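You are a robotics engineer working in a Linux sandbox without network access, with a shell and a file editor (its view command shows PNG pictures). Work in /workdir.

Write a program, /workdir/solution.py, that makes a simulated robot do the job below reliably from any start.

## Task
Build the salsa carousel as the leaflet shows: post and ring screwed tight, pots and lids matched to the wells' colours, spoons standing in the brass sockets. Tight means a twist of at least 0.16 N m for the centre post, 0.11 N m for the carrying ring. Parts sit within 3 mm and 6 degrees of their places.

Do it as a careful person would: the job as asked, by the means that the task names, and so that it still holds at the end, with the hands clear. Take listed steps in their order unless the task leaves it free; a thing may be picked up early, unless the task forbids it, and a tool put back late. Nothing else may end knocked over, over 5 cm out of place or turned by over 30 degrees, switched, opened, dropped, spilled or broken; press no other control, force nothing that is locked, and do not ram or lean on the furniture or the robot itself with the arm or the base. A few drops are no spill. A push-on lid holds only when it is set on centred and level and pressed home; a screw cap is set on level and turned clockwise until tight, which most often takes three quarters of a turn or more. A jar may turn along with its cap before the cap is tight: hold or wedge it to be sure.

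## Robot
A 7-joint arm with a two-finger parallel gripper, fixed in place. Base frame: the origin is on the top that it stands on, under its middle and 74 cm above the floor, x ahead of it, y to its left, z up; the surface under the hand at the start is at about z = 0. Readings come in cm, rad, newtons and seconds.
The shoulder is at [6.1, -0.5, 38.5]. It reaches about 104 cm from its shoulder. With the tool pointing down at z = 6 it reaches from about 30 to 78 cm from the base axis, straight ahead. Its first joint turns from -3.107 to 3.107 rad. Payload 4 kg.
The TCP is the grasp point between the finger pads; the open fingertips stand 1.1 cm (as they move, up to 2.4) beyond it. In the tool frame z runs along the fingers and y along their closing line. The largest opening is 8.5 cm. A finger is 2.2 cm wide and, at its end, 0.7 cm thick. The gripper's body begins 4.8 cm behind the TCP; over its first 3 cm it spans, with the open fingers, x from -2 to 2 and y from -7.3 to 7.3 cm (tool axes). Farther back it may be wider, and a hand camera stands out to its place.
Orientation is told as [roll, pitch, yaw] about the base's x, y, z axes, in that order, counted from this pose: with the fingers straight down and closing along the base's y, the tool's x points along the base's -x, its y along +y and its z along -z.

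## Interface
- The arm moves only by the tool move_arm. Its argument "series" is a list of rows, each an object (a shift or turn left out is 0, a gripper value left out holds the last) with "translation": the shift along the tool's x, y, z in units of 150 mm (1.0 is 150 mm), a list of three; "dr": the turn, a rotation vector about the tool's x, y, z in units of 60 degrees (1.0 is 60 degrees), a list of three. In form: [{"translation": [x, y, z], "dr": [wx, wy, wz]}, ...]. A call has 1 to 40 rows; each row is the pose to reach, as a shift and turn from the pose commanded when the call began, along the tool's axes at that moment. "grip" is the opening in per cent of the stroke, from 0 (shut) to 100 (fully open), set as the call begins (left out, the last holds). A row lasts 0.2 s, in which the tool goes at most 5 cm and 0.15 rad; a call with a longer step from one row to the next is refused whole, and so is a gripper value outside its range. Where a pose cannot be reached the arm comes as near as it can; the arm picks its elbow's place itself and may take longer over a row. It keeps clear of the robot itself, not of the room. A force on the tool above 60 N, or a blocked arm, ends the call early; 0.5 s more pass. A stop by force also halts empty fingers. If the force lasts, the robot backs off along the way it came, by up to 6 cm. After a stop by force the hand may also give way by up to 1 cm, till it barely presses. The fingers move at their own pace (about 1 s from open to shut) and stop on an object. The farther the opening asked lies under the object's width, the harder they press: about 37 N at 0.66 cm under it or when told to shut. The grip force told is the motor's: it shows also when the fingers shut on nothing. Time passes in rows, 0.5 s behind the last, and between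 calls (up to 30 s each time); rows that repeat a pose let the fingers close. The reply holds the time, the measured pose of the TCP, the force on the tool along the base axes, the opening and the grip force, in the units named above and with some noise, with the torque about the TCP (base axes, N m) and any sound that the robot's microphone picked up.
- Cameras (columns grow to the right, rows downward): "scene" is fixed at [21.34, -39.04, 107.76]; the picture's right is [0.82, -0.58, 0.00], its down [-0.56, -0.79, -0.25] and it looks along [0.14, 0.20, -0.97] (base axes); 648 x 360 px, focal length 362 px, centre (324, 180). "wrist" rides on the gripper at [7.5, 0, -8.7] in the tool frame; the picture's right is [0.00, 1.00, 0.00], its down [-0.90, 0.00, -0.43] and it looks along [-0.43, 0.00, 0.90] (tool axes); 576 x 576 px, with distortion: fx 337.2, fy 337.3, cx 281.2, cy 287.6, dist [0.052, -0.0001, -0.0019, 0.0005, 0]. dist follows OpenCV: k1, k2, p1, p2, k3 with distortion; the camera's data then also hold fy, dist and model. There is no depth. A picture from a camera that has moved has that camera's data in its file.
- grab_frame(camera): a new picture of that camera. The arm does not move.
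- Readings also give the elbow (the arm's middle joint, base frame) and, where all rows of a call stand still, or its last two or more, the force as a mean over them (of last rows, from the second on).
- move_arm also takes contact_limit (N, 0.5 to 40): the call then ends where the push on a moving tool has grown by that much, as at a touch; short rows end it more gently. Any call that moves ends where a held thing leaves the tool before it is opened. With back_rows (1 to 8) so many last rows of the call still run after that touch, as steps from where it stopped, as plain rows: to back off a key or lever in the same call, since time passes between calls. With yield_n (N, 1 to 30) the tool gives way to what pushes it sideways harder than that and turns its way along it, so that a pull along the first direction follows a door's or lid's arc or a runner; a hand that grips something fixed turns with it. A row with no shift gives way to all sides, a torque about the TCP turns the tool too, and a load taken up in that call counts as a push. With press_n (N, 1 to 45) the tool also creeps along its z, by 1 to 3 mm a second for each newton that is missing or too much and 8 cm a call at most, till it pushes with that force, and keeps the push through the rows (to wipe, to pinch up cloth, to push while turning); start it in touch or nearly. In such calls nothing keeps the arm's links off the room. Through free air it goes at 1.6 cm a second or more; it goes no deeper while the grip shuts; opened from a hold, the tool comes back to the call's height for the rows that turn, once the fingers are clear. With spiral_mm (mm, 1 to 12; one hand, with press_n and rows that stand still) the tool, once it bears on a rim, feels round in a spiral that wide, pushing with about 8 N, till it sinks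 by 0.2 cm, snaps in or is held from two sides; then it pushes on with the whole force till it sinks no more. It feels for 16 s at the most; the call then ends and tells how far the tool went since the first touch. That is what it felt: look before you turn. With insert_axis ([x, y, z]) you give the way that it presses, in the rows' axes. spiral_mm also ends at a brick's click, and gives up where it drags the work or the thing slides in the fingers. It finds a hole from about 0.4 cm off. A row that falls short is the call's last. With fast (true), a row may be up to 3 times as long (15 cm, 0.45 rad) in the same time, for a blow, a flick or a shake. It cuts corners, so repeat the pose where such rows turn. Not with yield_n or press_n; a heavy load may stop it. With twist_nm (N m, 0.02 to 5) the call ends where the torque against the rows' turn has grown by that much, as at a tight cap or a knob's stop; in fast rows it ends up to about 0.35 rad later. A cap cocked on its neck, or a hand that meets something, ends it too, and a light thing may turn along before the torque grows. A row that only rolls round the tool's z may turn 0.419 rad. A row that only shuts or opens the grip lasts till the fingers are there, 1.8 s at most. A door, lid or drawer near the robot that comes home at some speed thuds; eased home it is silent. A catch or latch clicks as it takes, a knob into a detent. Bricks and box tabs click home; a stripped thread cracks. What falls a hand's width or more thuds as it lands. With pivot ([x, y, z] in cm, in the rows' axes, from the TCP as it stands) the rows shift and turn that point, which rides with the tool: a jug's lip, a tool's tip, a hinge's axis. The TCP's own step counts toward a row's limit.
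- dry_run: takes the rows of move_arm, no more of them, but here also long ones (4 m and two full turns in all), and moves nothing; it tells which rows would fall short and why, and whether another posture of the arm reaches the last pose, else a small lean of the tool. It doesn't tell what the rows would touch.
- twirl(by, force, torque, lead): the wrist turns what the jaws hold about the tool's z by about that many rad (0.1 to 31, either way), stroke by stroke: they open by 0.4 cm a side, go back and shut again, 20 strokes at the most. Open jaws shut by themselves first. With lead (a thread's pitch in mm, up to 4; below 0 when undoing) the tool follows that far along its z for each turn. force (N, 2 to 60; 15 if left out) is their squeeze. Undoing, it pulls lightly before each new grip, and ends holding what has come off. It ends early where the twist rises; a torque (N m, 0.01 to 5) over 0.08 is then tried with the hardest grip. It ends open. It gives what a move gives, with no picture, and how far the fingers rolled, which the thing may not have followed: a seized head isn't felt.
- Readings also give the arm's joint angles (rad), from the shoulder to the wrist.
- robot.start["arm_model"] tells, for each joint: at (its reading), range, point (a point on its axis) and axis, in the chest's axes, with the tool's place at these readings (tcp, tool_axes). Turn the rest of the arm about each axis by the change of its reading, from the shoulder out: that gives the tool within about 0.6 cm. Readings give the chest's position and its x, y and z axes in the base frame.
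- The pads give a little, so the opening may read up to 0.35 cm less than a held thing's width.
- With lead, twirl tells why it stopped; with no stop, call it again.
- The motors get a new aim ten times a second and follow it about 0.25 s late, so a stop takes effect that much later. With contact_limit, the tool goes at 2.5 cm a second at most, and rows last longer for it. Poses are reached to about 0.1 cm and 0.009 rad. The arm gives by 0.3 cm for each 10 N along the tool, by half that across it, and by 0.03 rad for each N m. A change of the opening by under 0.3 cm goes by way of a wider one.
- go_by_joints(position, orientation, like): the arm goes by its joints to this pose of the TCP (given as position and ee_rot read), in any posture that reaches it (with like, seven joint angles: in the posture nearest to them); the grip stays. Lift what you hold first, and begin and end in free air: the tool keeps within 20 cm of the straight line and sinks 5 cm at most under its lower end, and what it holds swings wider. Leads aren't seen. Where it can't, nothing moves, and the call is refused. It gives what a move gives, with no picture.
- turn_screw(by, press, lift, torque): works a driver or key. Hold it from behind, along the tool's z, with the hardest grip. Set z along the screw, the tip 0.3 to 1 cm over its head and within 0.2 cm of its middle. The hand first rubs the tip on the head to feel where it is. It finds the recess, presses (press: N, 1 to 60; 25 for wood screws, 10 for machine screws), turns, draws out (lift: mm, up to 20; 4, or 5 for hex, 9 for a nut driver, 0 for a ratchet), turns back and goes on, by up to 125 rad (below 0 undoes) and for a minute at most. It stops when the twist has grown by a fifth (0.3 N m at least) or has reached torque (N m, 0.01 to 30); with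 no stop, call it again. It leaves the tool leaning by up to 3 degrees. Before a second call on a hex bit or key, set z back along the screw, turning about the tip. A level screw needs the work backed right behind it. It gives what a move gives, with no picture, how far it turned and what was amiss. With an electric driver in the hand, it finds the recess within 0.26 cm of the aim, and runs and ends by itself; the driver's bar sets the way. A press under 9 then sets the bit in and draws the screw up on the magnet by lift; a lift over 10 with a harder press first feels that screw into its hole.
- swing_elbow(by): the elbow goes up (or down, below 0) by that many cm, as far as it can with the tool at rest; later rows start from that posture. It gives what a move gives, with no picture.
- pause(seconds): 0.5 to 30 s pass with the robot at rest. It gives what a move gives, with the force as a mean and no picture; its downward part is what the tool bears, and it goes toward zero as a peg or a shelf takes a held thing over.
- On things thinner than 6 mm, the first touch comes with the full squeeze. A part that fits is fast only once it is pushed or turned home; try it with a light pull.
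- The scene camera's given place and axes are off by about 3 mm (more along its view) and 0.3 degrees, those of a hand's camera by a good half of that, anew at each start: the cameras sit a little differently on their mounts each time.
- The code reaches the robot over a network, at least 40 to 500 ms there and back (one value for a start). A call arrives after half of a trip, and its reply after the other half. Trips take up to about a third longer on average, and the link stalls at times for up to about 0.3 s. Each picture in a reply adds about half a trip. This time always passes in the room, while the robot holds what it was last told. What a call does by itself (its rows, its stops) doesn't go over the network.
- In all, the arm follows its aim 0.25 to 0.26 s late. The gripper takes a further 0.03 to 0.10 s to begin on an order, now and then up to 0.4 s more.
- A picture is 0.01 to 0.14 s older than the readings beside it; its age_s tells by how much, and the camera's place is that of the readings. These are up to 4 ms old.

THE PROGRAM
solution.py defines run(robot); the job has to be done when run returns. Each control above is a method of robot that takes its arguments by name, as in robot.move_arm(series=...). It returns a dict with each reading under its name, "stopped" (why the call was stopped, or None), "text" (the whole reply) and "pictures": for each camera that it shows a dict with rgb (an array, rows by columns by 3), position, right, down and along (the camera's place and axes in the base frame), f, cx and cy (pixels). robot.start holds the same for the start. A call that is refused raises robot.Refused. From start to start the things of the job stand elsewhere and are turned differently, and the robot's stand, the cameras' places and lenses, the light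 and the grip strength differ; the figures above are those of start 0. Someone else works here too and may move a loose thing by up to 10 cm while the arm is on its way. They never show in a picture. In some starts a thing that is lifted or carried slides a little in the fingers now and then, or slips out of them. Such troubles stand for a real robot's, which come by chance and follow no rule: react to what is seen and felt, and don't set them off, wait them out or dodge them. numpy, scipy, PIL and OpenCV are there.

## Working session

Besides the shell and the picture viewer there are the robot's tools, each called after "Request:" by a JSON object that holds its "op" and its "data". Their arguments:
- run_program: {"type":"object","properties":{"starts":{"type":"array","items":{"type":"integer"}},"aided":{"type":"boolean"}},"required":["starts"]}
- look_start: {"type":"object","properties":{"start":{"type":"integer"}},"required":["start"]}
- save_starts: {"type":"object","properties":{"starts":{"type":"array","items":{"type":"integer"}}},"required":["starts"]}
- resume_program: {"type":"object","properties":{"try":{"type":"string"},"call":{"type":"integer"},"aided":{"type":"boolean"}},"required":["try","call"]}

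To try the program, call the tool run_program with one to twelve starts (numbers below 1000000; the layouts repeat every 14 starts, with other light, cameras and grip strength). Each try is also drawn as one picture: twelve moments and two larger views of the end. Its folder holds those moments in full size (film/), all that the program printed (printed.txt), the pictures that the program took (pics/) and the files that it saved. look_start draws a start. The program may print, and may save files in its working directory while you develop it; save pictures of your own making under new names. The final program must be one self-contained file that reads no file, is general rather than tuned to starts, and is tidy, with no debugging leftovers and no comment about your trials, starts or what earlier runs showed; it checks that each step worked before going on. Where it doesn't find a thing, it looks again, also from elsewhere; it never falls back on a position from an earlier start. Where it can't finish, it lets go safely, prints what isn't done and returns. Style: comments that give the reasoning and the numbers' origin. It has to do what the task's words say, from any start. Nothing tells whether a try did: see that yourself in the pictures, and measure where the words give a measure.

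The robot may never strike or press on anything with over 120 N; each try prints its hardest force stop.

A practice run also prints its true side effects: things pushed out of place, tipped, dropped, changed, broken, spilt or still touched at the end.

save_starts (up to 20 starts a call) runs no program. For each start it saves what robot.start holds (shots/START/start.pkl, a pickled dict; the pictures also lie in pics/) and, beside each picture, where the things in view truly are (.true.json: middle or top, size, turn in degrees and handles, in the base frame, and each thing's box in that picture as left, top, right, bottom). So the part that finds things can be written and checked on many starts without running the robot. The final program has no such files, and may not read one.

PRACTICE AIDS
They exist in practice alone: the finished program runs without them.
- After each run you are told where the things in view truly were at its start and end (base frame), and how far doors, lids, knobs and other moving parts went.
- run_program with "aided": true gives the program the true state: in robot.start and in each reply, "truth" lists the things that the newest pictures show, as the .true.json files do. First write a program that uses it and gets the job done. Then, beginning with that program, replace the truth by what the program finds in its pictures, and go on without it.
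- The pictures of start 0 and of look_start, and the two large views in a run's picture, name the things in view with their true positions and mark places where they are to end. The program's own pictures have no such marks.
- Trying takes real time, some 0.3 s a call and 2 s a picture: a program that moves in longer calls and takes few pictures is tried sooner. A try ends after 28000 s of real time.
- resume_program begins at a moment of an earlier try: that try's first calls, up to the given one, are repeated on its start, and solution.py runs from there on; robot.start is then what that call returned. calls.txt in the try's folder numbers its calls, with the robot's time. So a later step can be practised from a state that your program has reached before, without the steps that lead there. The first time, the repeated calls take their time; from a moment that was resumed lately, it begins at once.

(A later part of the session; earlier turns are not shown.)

Request:
{"op": "run_program", "data": {"starts": [160,70,72,82,81,74,83,78,80,77,73], "aided": true}}

```text
start 160: the program ran to its end; ended at 815 s after 481 calls; force stops 0; side effects: none; picture: runs/031_start160/film.png
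truly, at the start (base frame, cm): carousel foot middle [30.5, 23.6, 3.9], turned 3.0 degrees; bearing ring middle [19.6, 37.5, 0.5], turned 112.0 degrees; turntable middle [3.0, 28.2, 1.9], turned 0.0 degrees; salsa pot middle [55.2, 14.1, 2.6], turned 65.0 degrees; pot lid middle [68.3, 31.6, 1.7], turned 88.0 degrees; salsa spoon middle [48.3, 38.1, 6.0], turned 10.0 degrees; salsa pot middle [65.5, 20.5, 2.6], turned 74.0 degrees; pot lid middle [45.8, 22.1, 1.7], turned 93.0 degrees; salsa spoon middle [54.2, 39.1, 6.0], turned 10.0 degrees; salsa pot middle [33.5, 9.4, 2.6], turned 105.0 degrees; pot lid middle [55.4, 27.5, 1.7], turned 90.0 degrees; salsa spoon middle [60.1, 40.1, 6.0], turned 10.0 degrees; centre post middle [18.2, 26.9, 4.8], turned 85.0 degrees; carrying ring middle [39.3, 36.2, 2.7], turned -27.0 degrees
truly, at the end (base frame, cm): turntable middle [30.5, 23.6, 4.7], turned -49.0 degrees; salsa pot middle [24.6, 25.5, 6.2], turned -149.0 degrees; pot lid middle [24.5, 25.6, 9.9], turned -21.0 degrees; salsa spoon middle [29.1, 30.9, 9.6], turned -169.0 degrees; salsa pot middle [31.7, 17.5, 6.2], turned -20.0 degrees; pot lid middle [31.6, 17.5, 9.9], turned -1.0 degrees; salsa spoon middle [24.9, 18.7, 9.6], turned -49.0 degrees; salsa pot middle [35.1, 27.6, 6.2], turned 59.0 degrees; pot lid middle [35.1, 27.7, 9.9], turned 101.0 degrees; salsa spoon middle [37.5, 21.2, 9.6], turned 71.0 degrees; centre post middle [30.5, 23.6, 11.3], turned -179.0 degrees; carrying ring middle [30.5, 23.6, 17.7], turned -22.0 degrees; salsa carousel leaflet middle [39.6, 55.4, 13.3], turned -1.0 degrees; spoon block middle [54.2, 39.0, 1.5], turned 10.0 degrees
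plan 6 N
The carousel is built.
calls 481 pics 74 real 1286 cpu 62

start 70: the program ran to its end; ended at 508 s after 472 calls; force stops 0; side effects: salsa spoon2 is still touched; picture: runs/031_start70/film.png
truly, at the start (base frame, cm): carousel foot middle [36.0, -5.9, 3.9], turned -35.0 degrees; bearing ring middle [42.1, 13.6, 0.5], turned 63.0 degrees; turntable middle [24.0, 18.0, 1.9], turned -42.0 degrees; salsa pot middle [39.2, -31.3, 2.6], turned 49.0 degrees; pot lid middle [56.7, -33.5, 1.7], turned 63.0 degrees; salsa spoon middle [61.5, -8.2, 6.0], turned -19.0 degrees; salsa pot middle [49.7, -40.5, 2.6], turned 15.0 degrees; pot lid middle [51.9, -12.6, 1.7], turned 27.0 degrees; salsa spoon middle [67.1, -10.2, 6.0], turned -19.0 degrees; salsa pot middle [46.3, -21.2, 2.6], turned 41.0 degrees; pot lid middle [59.9, -18.5, 1.7], turned 50.0 degrees; salsa spoon middle [72.8, -12.1, 6.0], turned -19.0 degrees; centre post middle [45.9, 6.9, 4.8], turned 49.0 degrees; carrying ring middle [52.4, 1.5, 2.7], turned -74.0 degrees; salsa carousel leaflet middle [55.4, 22.5, 13.3], turned -45.0 degrees; spoon block middle [67.1, -10.2, 1.5], turned -19.0 degrees
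truly, at the end (base frame, cm): carousel foot middle [36.0, -5.9, 3.9], turned -35.0 degrees; turntable middle [35.9, -5.9, 4.7], turned -125.0 degrees; salsa pot middle [36.5, 0.2, 6.2], turned 179.0 degrees; pot lid middle [36.5, 0.2, 9.9], turned 178.0 degrees; salsa spoon middle [61.5, -8.2, 6.0], turned -19.0 degrees; salsa pot middle [30.4, -8.5, 6.2], turned -96.0 degrees; pot lid middle [30.5, -8.5, 9.9], turned -113.0 degrees; salsa spoon middle [67.1, -10.1, 6.0], turned -19.0 degrees; salsa pot middle [41.0, -9.4, 6.2], turned 36.0 degrees; pot lid middle [41.0, -9.4, 9.9], turned 29.0 degrees; salsa spoon middle [42.7, -2.6, 12.4], turned 119.0 degrees; centre post middle [45.9, 6.9, 4.8], turned 49.0 degrees; carrying ring middle [52.4, 1.5, 2.7], turned -74.0 degrees; salsa carousel leaflet middle [55.4, 22.5, 13.3], turned -45.0 degrees; spoon block middle [67.1, -10.1, 1.5], turned -19.0 degrees
plan 0 T
calls 426 pics 50 real 992 cpu 40

start 72: the program ran to its end; ended at 477 s after 437 calls; force stops 0; side effects: salsa spoon0 is still touched; picture: runs/031_start72/film.png
truly, at the start (base frame, cm): carousel foot middle [31.6, 23.9, 3.9], turned -6.0 degrees; bearing ring middle [19.7, 40.9, 0.5], turned 88.0 degrees; turntable middle [4.3, 30.2, 1.9], turned -8.0 degrees; salsa pot middle [49.9, 9.3, 2.6], turned 93.0 degrees; pot lid middle [68.7, 28.6, 1.7], turned 118.0 degrees; salsa spoon middle [47.7, 37.8, 6.0], turned 8.0 degrees; salsa pot middle [61.5, 10.4, 2.6], turned 69.0 degrees; pot lid middle [45.9, 28.0, 1.7], turned 93.0 degrees; salsa spoon middle [53.6, 38.6, 6.0], turned 8.0 degrees; salsa pot middle [35.1, 7.3, 2.6], turned 117.0 degrees; pot lid middle [46.3, 19.3, 1.7], turned 81.0 degrees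; salsa spoon middle [59.6, 39.5, 6.0], turned 8.0 degrees; centre post middle [28.6, 39.4, 4.8], turned 117.0 degrees; carrying ring middle [40.9, 39.9, 2.7], turned 1.0 degrees; spoon block middle [53.6, 38.6, 1.5], turned 8.0 degrees; salsa carousel leaflet middle [34.6, 55.5, 13.3], turned 1.0 degrees
truly, at the end (base frame, cm): carousel foot middle [31.6, 23.9, 3.9], turned -6.0 degrees; turntable middle [31.6, 23.9, 4.7], turned -159.0 degrees; salsa pot middle [35.4, 28.7, 6.2], turned 129.0 degrees; pot lid middle [35.3, 28.6, 9.9], turned 139.0 degrees; salsa spoon middle [39.3, 22.9, 12.6], turned 75.0 degrees; salsa pot middle [25.5, 24.8, 6.2], turned -166.0 degrees; pot lid middle [25.5, 24.7, 9.9], turned -126.0 degrees; salsa spoon middle [53.6, 38.6, 6.0], turned 8.0 degrees; salsa pot middle [33.9, 18.1, 6.2], turned 34.0 degrees; pot lid middle [33.8, 18.1, 9.9], turned -18.0 degrees; salsa spoon middle [59.6, 39.5, 6.0], turned 8.0 degrees; centre post middle [28.6, 39.4, 4.8], turned 117.0 degrees; spoon block middle [53.6, 38.6, 1.5], turned 8.0 degrees; salsa carousel leaflet middle [34.6, 55.5, 13.3], turned 1.0 degrees
plan 2 T
calls 391 pics 47 real 978 cpu 41

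start 82: the program ran to its end; ended at 721 s after 550 calls; force stops 0; side effects: salsa spoon0 is still touched; picture: runs/031_start82/film.png
truly, at the start (base frame, cm): carousel foot middle [29.7, 26.2, 3.9], turned -25.0 degrees; bearing ring middle [20.7, 41.8, 0.5], turned 90.0 degrees; turntable middle [5.8, 32.2, 1.9], turned 0.0 degrees; salsa pot middle [53.0, 16.0, 2.6], turned 77.0 degrees; pot lid middle [63.1, 21.2, 1.7], turned 93.0 degrees; salsa spoon middle [49.9, 37.9, 6.0], turned 0.0 degrees; salsa pot middle [63.3, 8.4, 2.6], turned 108.0 degrees; pot lid middle [45.3, 31.1, 1.7], turned 88.0 degrees; salsa spoon middle [55.9, 37.9, 6.0], turned 0.0 degrees; salsa pot middle [35.1, 7.4, 2.6], turned 107.0 degrees; pot lid middle [53.4, 29.0, 1.7], turned 84.0 degrees; salsa spoon middle [61.9, 38.0, 6.0], turned 0.0 degrees; centre post middle [27.5, 40.8, 4.8], turned 88.0 degrees; carrying ring middle [35.5, 40.1, 2.7], turned -3.0 degrees; spoon block middle [55.9, 37.9, 1.5], turned 0.0 degrees; salsa carousel leaflet middle [30.9, 56.2, 13.3], turned 1.0 degrees
truly, at the end (base frame, cm): carousel foot middle [29.7, 26.2, 3.9], turned -25.0 degrees; turntable middle [29.7, 26.1, 4.7], turned -36.0 degrees; salsa pot middle [23.6, 26.8, 6.2], turned -139.0 degrees; pot lid middle [23.6, 26.7, 9.9], turned -123.0 degrees; salsa spoon middle [26.3, 33.1, 12.8], turned -149.0 degrees; salsa pot middle [32.2, 20.5, 6.2], turned 1.0 degrees; pot lid middle [32.1, 20.6, 9.9], turned 96.0 degrees; salsa spoon middle [55.8, 37.9, 6.0], turned 0.0 degrees; salsa pot middle [33.3, 31.2, 6.2], turned 146.0 degrees; pot lid middle [33.4, 31.1, 9.9], turned 107.0 degrees; salsa spoon middle [61.8, 38.0, 6.0], turned 0.0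 degrees; centre post middle [27.5, 40.8, 4.8], turned 88.0 degrees; carrying ring middle [35.5, 40.1, 2.7], turned -3.0 degrees; salsa carousel leaflet middle [30.9, 56.2, 13.3], turned 1.0 degrees; spoon block middle [55.8, 37.9, 1.5], turned 1.0 degrees
plan 12 T
bearing ring: it slipped out of the fingers
bearing ring: it slipped out of the fingers
red pot: it slipped out of the fingers
green pot: it slipped out of the fingers
calls 504 pics 75 real 1265 cpu 92

start 81: the program ran to its end; ended at 890 s after 539 calls; force stops 0; side effects: salsa spoon0 is still touched; picture: runs/031_start81/film.png
truly, at the start (base frame, cm): carousel foot middle [29.2, 25.2, 3.9], turned 20.0 degrees; bearing ring middle [19.9, 41.5, 0.5], turned 90.0 degrees; turntable middle [4.1, 33.2, 1.9], turned 6.0 degrees; salsa pot middle [54.9, 15.6, 2.6], turned 70.0 degrees; pot lid middle [68.4, 31.4, 1.7], turned 87.0 degrees; salsa spoon middle [52.8, 38.9, 6.0], turned 9.0 degrees; salsa pot middle [63.6, 17.1, 2.6], turned 95.0 degrees; pot lid middle [45.7, 29.5, 1.7], turned 89.0 degrees; salsa spoon middle [58.7, 39.8, 6.0], turned 9.0 degrees; salsa pot middle [45.2, 19.5, 2.6], turned 92.0 degrees; pot lid middle [58.4, 31.5, 1.7], turned 103.0 degrees; salsa spoon middle [64.6, 40.8, 6.0], turned 9.0 degrees; centre post middle [29.9, 40.2, 4.8], turned 56.0 degrees; carrying ring middle [43.7, 37.8, 2.7], turned 15.0 degrees; salsa carousel leaflet middle [29.0, 55.6, 13.3], turned -1.0 degrees; taco shell middle [-17.0, 39.5, 3.1], turned 0.0 degrees
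truly, at the end (base frame, cm): carousel foot middle [29.2, 25.2, 3.9], turned 20.0 degrees; turntable middle [29.2, 25.2, 4.7], turned -49.0 degrees; salsa pot middle [23.4, 27.1, 6.2], turned -144.0 degrees; pot lid middle [23.5, 27.1, 9.9], turned -142.0 degrees; salsa spoon middle [27.6, 32.8, 12.5], turned -166.0 degrees; salsa pot middle [30.4, 19.1, 6.2], turned -6.0 degrees; pot lid middle [30.4, 19.2, 9.9], turned -34.0 degrees; salsa spoon middle [58.7, 39.8, 6.0], turned 9.0 degrees; salsa pot middle [33.9, 29.3, 6.2], turned 115.0 degrees; pot lid middle [34.0, 29.2, 9.9], turned 175.0 degrees; salsa spoon middle [64.6, 40.8, 6.0], turned 9.0 degrees; centre post middle [29.9, 40.2, 4.8], turned 56.0 degrees; carrying ring middle [43.7, 37.8, 2.7], turned 15.0 degrees; salsa carousel leaflet middle [29.0, 55.6, 13.3], turned -1.0 degrees; spoon block middle [58.7, 39.8, 1.5], turned 9.0 degrees
plan 11 T
green pot: the fingers met something
calls 493 pics 77 real 1595 cpu 274

start 74: the program ran to its end; ended at 338 s after 128 calls; force stops 0; side effects: none; picture: runs/031_start74/film.png
truly, at the start (base frame, cm): carousel foot middle [30.2, 26.6, 3.9], turned 17.0 degrees; bearing ring middle [19.2, 41.1, 0.5], turned 83.0 degrees; turntable middle [4.9, 27.8, 1.9], turned 2.0 degrees; salsa pot middle [55.5, 18.3, 2.6], turned 61.0 degrees; pot lid middle [65.5, 34.9, 1.7], turned 70.0 degrees; salsa spoon middle [45.8, 38.1, 6.0], turned 8.0 degrees; salsa pot middle [65.5, 21.0, 2.6], turned 95.0 degrees; pot lid middle [46.0, 27.9, 1.7], turned 83.0 degrees; salsa spoon middle [51.8, 39.0, 6.0], turned 8.0 degrees; salsa pot middle [45.6, 19.2, 2.6], turned 76.0 degrees; pot lid middle [54.3, 30.7, 1.7], turned 87.0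 degrees; salsa spoon middle [57.7, 39.8, 6.0], turned 8.0 degrees; centre post middle [29.6, 41.6, 4.8], turned 97.0 degrees; carrying ring middle [37.0, 40.7, 2.7], turned -7.0 degrees
truly, at the end (base frame, cm): carousel foot middle [30.2, 26.6, 3.9], turned 17.0 degrees; turntable middle [30.2, 26.6, 4.7], turned -45.0 degrees; salsa pot middle [55.5, 18.3, 2.6], turned 61.0 degrees; pot lid middle [65.5, 34.9, 1.7], turned 70.0 degrees; salsa spoon middle [45.8, 38.1, 6.0], turned 8.0 degrees; salsa pot middle [65.5, 21.0, 2.6], turned 95.0 degrees; pot lid middle [46.0, 27.9, 1.7], turned 83.0 degrees; salsa spoon middle [51.8, 39.0, 6.0], turned 8.0 degrees; salsa pot middle [45.6, 19.2, 2.6], turned 76.0 degrees; pot lid middle [54.3, 30.7, 1.7], turned 87.0 degrees; salsa spoon middle [57.7, 39.8, 6.0], turned 8.0 degrees; centre post middle [29.6, 41.6, 4.8], turned 97.0 degrees; carrying ring middle [37.0, 40.7, 2.7], turned -7.0 degrees; salsa carousel leaflet middle [28.8, 56.3, 13.3], turned 2.0 degrees; spoon block middle [51.8, 39.0, 1.5], turned 8.0 degrees
plan 4 (-4.5, 23.0)
turntable: the turntable is not where it was
done
calls 128 pics 30 real 831 cpu 146

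start 83: the program ran to its end; ended at 311 s after 143 calls; force stops 0; side effects: none; picture: runs/031_start83/film.png
truly, at the start (base frame, cm): carousel foot middle [27.9, 27.9, 3.9], turned -5.0 degrees; bearing ring middle [21.0, 41.9, 0.5], turned 93.0 degrees; turntable middle [3.1, 29.3, 1.9], turned -6.0 degrees; salsa pot middle [46.6, 11.3, 2.6], turned 102.0 degrees; pot lid middle [68.1, 30.6, 1.7], turned 109.0 degrees; salsa spoon middle [48.7, 36.2, 6.0], turned 13.0 degrees; salsa pot middle [62.7, 20.6, 2.6], turned 125.0 degrees; pot lid middle [41.7, 26.0, 1.7], turned 91.0 degrees; salsa spoon middle [54.5, 37.6, 6.0], turned 13.0 degrees; salsa pot middle [37.7, 9.5, 2.6], turned 70.0 degrees; pot lid middle [52.4, 21.9, 1.7], turned 123.0 degrees; salsa spoon middle [60.4, 38.9, 6.0], turned 13.0 degrees; centre post middle [28.3, 42.0, 4.8], turned 89.0 degrees; carrying ring middle [33.8, 42.8, 2.7], turned -11.0 degrees; spoon block middle [54.5, 37.6, 1.5], turned 13.0 degrees; salsa carousel leaflet middle [24.5, 56.6, 13.3], turned 0.0 degrees
truly, at the end (base frame, cm): carousel foot middle [27.9, 27.9, 3.9], turned -5.0 degrees; turntable middle [27.9, 28.0, 4.7], turned -45.0 degrees; salsa pot middle [46.6, 11.3, 2.6], turned 102.0 degrees; pot lid middle [68.1, 30.6, 1.7], turned 109.0 degrees; salsa spoon middle [48.7, 36.2, 6.0], turned 13.0 degrees; salsa pot middle [62.7, 20.6, 2.6], turned 125.0 degrees; pot lid middle [41.7, 26.0, 1.7], turned 91.0 degrees; salsa spoon middle [54.5, 37.6, 6.0], turned 13.0 degrees; salsa pot middle [37.7, 9.5, 2.6], turned 70.0 degrees; pot lid middle [52.4, 21.9, 1.7], turned 123.0 degrees; salsa spoon middle [60.4, 38.9, 6.0], turned 13.0 degrees; centre post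 middle [28.3, 42.0, 4.8], turned 89.0 degrees; carrying ring middle [33.8, 42.8, 2.7], turned -11.0 degrees; salsa carousel leaflet middle [24.5, 56.6, 13.3], turned 0.0 degrees; spoon block middle [54.5, 37.6, 1.5], turned 13.0 degrees
plan 13 (2, 21.5)
turntable: the turntable is not where it was
turntable: the turntable is not where it was
done
calls 143 pics 36 real 920 cpu 250

start 78: the program ran to its end; ended at 252 s after 121 calls; force stops 0; side effects: none; picture: runs/031_start78/film.png
truly, at the start (base frame, cm): carousel foot middle [29.4, 23.8, 3.9], turned 3.0 degrees; bearing ring middle [19.0, 38.6, 0.5], turned 103.0 degrees; turntable middle [2.3, 32.0, 1.9], turned 5.0 degrees; salsa pot middle [54.2, 14.5, 2.6], turned 107.0 degrees; pot lid middle [64.0, 37.9, 1.7], turned 103.0 degrees; salsa spoon middle [40.9, 36.9, 6.0], turned 6.0 degrees; salsa pot middle [64.0, 17.9, 2.6], turned 103.0 degrees; pot lid middle [45.9, 27.0, 1.7], turned 99.0 degrees; salsa spoon middle [46.9, 37.6, 6.0], turned 6.0 degrees; salsa pot middle [41.9, 8.8, 2.6], turned 110.0 degrees; pot lid middle [58.9, 27.8, 1.7], turned 104.0 degrees; salsa spoon middle [52.8, 38.3, 6.0], turned 6.0 degrees; centre post middle [27.8, 41.8, 4.8], turned 92.0 degrees; carrying ring middle [33.2, 37.6, 2.7], turned -2.0 degrees; spoon block middle [46.9, 37.6, 1.5], turned 6.0 degrees
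truly, at the end (base frame, cm): carousel foot middle [29.4, 23.8, 3.9], turned 3.0 degrees; turntable middle [29.3, 23.8, 4.7], turned -45.0 degrees; salsa pot middle [54.2, 14.5, 2.6], turned 107.0 degrees; pot lid middle [64.0, 37.9, 1.7], turned 103.0 degrees; salsa spoon middle [40.9, 36.9, 6.0], turned 6.0 degrees; salsa pot middle [64.0, 17.9, 2.6], turned 103.0 degrees; pot lid middle [45.9, 27.0, 1.7], turned 99.0 degrees; salsa spoon middle [46.9, 37.6, 6.0], turned 6.0 degrees; salsa pot middle [41.9, 8.8, 2.6], turned 110.0 degrees; pot lid middle [58.9, 27.8, 1.7], turned 104.0 degrees; salsa spoon middle [52.8, 38.3, 6.0], turned 6.0 degrees; centre post middle [27.8, 41.8, 4.8], turned 92.0 degrees; carrying ring middle [33.2, 37.6, 2.7], turned -2.0 degrees; spoon block middle [46.9, 37.6, 1.5], turned 6.0 degrees; salsa carousel leaflet middle [30.3, 56.4, 13.3], turned 0.0 degrees
plan 8 (-4.8, 39)
turntable: the turntable is not where it was
done
calls 121 pics 30 real 741 cpu 143

start 80: the program ran to its end; ended at 402 s after 146 calls; force stops 0; side effects: none; picture: runs/031_start80/film.png
truly, at the start (base frame, cm): carousel foot middle [32.0, 27.4, 3.9], turned -3.0 degrees; bearing ring middle [20.3, 41.6, 0.5], turned 90.0 degrees; turntable middle [2.6, 31.2, 1.9], turned -18.0 degrees; salsa pot middle [46.7, 8.5, 2.6], turned 100.0 degrees; pot lid middle [68.0, 33.4, 1.7], turned 123.0 degrees; salsa spoon middle [47.5, 40.2, 6.0], turned 9.0 degrees; salsa pot middle [58.5, 18.1, 2.6], turned 82.0 degrees; pot lid middle [45.3, 31.8, 1.7], turned 84.0 degrees; salsa spoon middle [53.5, 41.2, 6.0], turned 9.0 degrees; salsa pot middle [49.6, 20.8, 2.6], turned 74.0 degrees; pot lid middle [54.5, 32.2,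 1.7], turned 91.0 degrees; salsa spoon middle [59.4, 42.2, 6.0], turned 9.0 degrees; centre post middle [18.4, 34.0, 4.8], turned 77.0 degrees; carrying ring middle [39.3, 39.9, 2.7], turned -5.0 degrees; salsa carousel leaflet middle [31.0, 55.7, 13.3], turned 1.0 degrees; taco shell middle [-17.0, 39.5, 3.1], turned 0.0 degrees
truly, at the end (base frame, cm): carousel foot middle [32.0, 27.4, 3.9], turned -3.0 degrees; turntable middle [32.0, 27.3, 4.7], turned -46.0 degrees; salsa pot middle [46.7, 8.5, 2.6], turned 100.0 degrees; pot lid middle [68.0, 33.4, 1.7], turned 123.0 degrees; salsa spoon middle [47.5, 40.2, 6.0], turned 9.0 degrees; salsa pot middle [58.5, 18.1, 2.6], turned 82.0 degrees; pot lid middle [45.3, 31.8, 1.7], turned 84.0 degrees; salsa spoon middle [53.5, 41.2, 6.0], turned 9.0 degrees; salsa pot middle [49.6, 20.8, 2.6], turned 74.0 degrees; pot lid middle [54.5, 32.2, 1.7], turned 91.0 degrees; salsa spoon middle [59.4, 42.2, 6.0], turned 9.0 degrees; centre post middle [18.4, 34.0, 4.8], turned 77.0 degrees; carrying ring middle [39.3, 39.9, 2.7], turned -5.0 degrees; salsa carousel leaflet middle [31.0, 55.7, 13.3], turned 1.0 degrees; spoon block middle [53.5, 41.2, 1.5], turned 9.0 degrees
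plan 10 (-2, 25)
push: the turntable is not where it was
turntable: the turntable is not where it was
done
calls 146 pics 37 real 996 cpu 242

start 77: the program ran to its end; ended at 262 s after 124 calls; force stops 0; side effects: none; picture: runs/031_start77/film.png
truly, at the start (base frame, cm): carousel foot middle [28.5, 25.0, 3.9], turned -5.0 degrees; bearing ring middle [21.6, 39.8, 0.5], turned 94.0 degrees; turntable middle [2.9, 31.4, 1.9], turned 20.0 degrees; salsa pot middle [52.6, 13.3, 2.6], turned 86.0 degrees; pot lid middle [67.1, 34.4, 1.7], turned 100.0 degrees; salsa spoon middle [45.7, 40.4, 6.0], turned 2.0 degrees; salsa pot middle [63.3, 17.9, 2.6], turned 121.0 degrees; pot lid middle [45.4, 29.6, 1.7], turned 85.0 degrees; salsa spoon middle [51.7, 40.6, 6.0], turned 2.0 degrees; salsa pot middle [44.4, 14.7, 2.6], turned 105.0 degrees; pot lid middle [57.8, 32.3, 1.7], turned 89.0 degrees; salsa spoon middle [57.7, 40.9, 6.0], turned 2.0 degrees; centre post middle [29.3, 41.4, 4.8], turned 98.0 degrees; carrying ring middle [38.9, 39.7, 2.7], turned -2.0 degrees; spoon block middle [51.7, 40.6, 1.5], turned 2.0 degrees; salsa carousel leaflet middle [37.2, 55.3, 13.3], turned 0.0 degrees
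truly, at the end (base frame, cm): carousel foot middle [28.5, 25.0, 3.9], turned -5.0 degrees; turntable middle [28.5, 25.0, 4.7], turned -30.0 degrees; salsa pot middle [52.6, 13.3, 2.6], turned 86.0 degrees; pot lid middle [67.1, 34.4, 1.7], turned 100.0 degrees; salsa spoon middle [45.7, 40.4, 6.0], turned 2.0 degrees; salsa pot middle [63.3, 17.9, 2.6], turned 121.0 degrees; pot lid middle [45.4, 29.6, 1.7], turned 85.0 degrees; salsa spoon middle [51.7, 40.6, 6.0], turned 2.0 degrees; salsa pot middle [44.4, 14.7, 2.6], turned 105.0 degrees; pot lid middle [57.8, 32.3, 1.7], turned 89.0 degrees; salsa spoon middle [57.7, 40.9, 6.0], turned 2.0 degrees; centre post middle [29.3, 41.4, 4.8], turned 98.0 degrees; carrying ring middle [38.9, 39.7, 2.7], turned -2.0 degrees; salsa carousel leaflet middle [37.2, 55.3, 13.3], turned 0.0 degrees; spoon block middle [51.7, 40.6, 1.5], turned 2.0 degrees
plan 7 (-4.8, 30)
turntable: the turntable is not where it was
done
calls 124 pics 30 real 804 cpu 146

start 73: the program ran to its end; ended at 280 s after 124 calls; force stops 0; side effects: none; picture: runs/031_start73/film.png
truly, at the start (base frame, cm): carousel foot middle [29.0, 24.2, 3.9], turned 4.0 degrees; bearing ring middle [19.2, 38.4, 0.5], turned 101.0 degrees; turntable middle [4.2, 31.5, 1.9], turned -6.0 degrees; salsa pot middle [54.2, 16.3, 2.6], turned 125.0 degrees; pot lid middle [63.9, 23.4, 1.7], turned 65.0 degrees; salsa spoon middle [47.1, 38.9, 6.0], turned -4.0 degrees; salsa pot middle [64.5, 13.6, 2.6], turned 109.0 degrees; pot lid middle [46.1, 29.5, 1.7], turned 81.0 degrees; salsa spoon middle [53.1, 38.5, 6.0], turned -4.0 degrees; salsa pot middle [42.3, 18.4, 2.6], turned 95.0 degrees; pot lid middle [54.5, 29.5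, 1.7], turned 90.0 degrees; salsa spoon middle [59.0, 38.1, 6.0], turned -4.0 degrees; centre post middle [30.1, 39.4, 4.8], turned 77.0 degrees; carrying ring middle [39.4, 39.1, 2.7], turned 25.0 degrees
truly, at the end (base frame, cm): carousel foot middle [29.0, 24.2, 3.9], turned 4.0 degrees; turntable middle [28.9, 24.2, 4.7], turned -30.0 degrees; salsa pot middle [54.2, 16.3, 2.6], turned 125.0 degrees; pot lid middle [63.9, 23.4, 1.7], turned 65.0 degrees; salsa spoon middle [47.1, 38.9, 6.0], turned -4.0 degrees; salsa pot middle [64.5, 13.6, 2.6], turned 109.0 degrees; pot lid middle [46.1, 29.5, 1.7], turned 81.0 degrees; salsa spoon middle [53.1, 38.5, 6.0], turned -4.0 degrees; salsa pot middle [42.3, 18.4, 2.6], turned 95.0 degrees; pot lid middle [54.5, 29.5, 1.7], turned 90.0 degrees; salsa spoon middle [59.0, 38.1, 6.0], turned -4.0 degrees; centre post middle [30.1, 39.4, 4.8], turned 77.0 degrees; carrying ring middle [39.4, 39.1, 2.7], turned 25.0 degrees; salsa carousel leaflet middle [32.6, 55.0, 13.3], turned 0.0 degrees; spoon block middle [53.1, 38.5, 1.5], turned -4.0 degrees
plan 3 (9, 23)
turntable: the turntable is not where it was
done
calls 124 pics 30 real 828 cpu 148
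```

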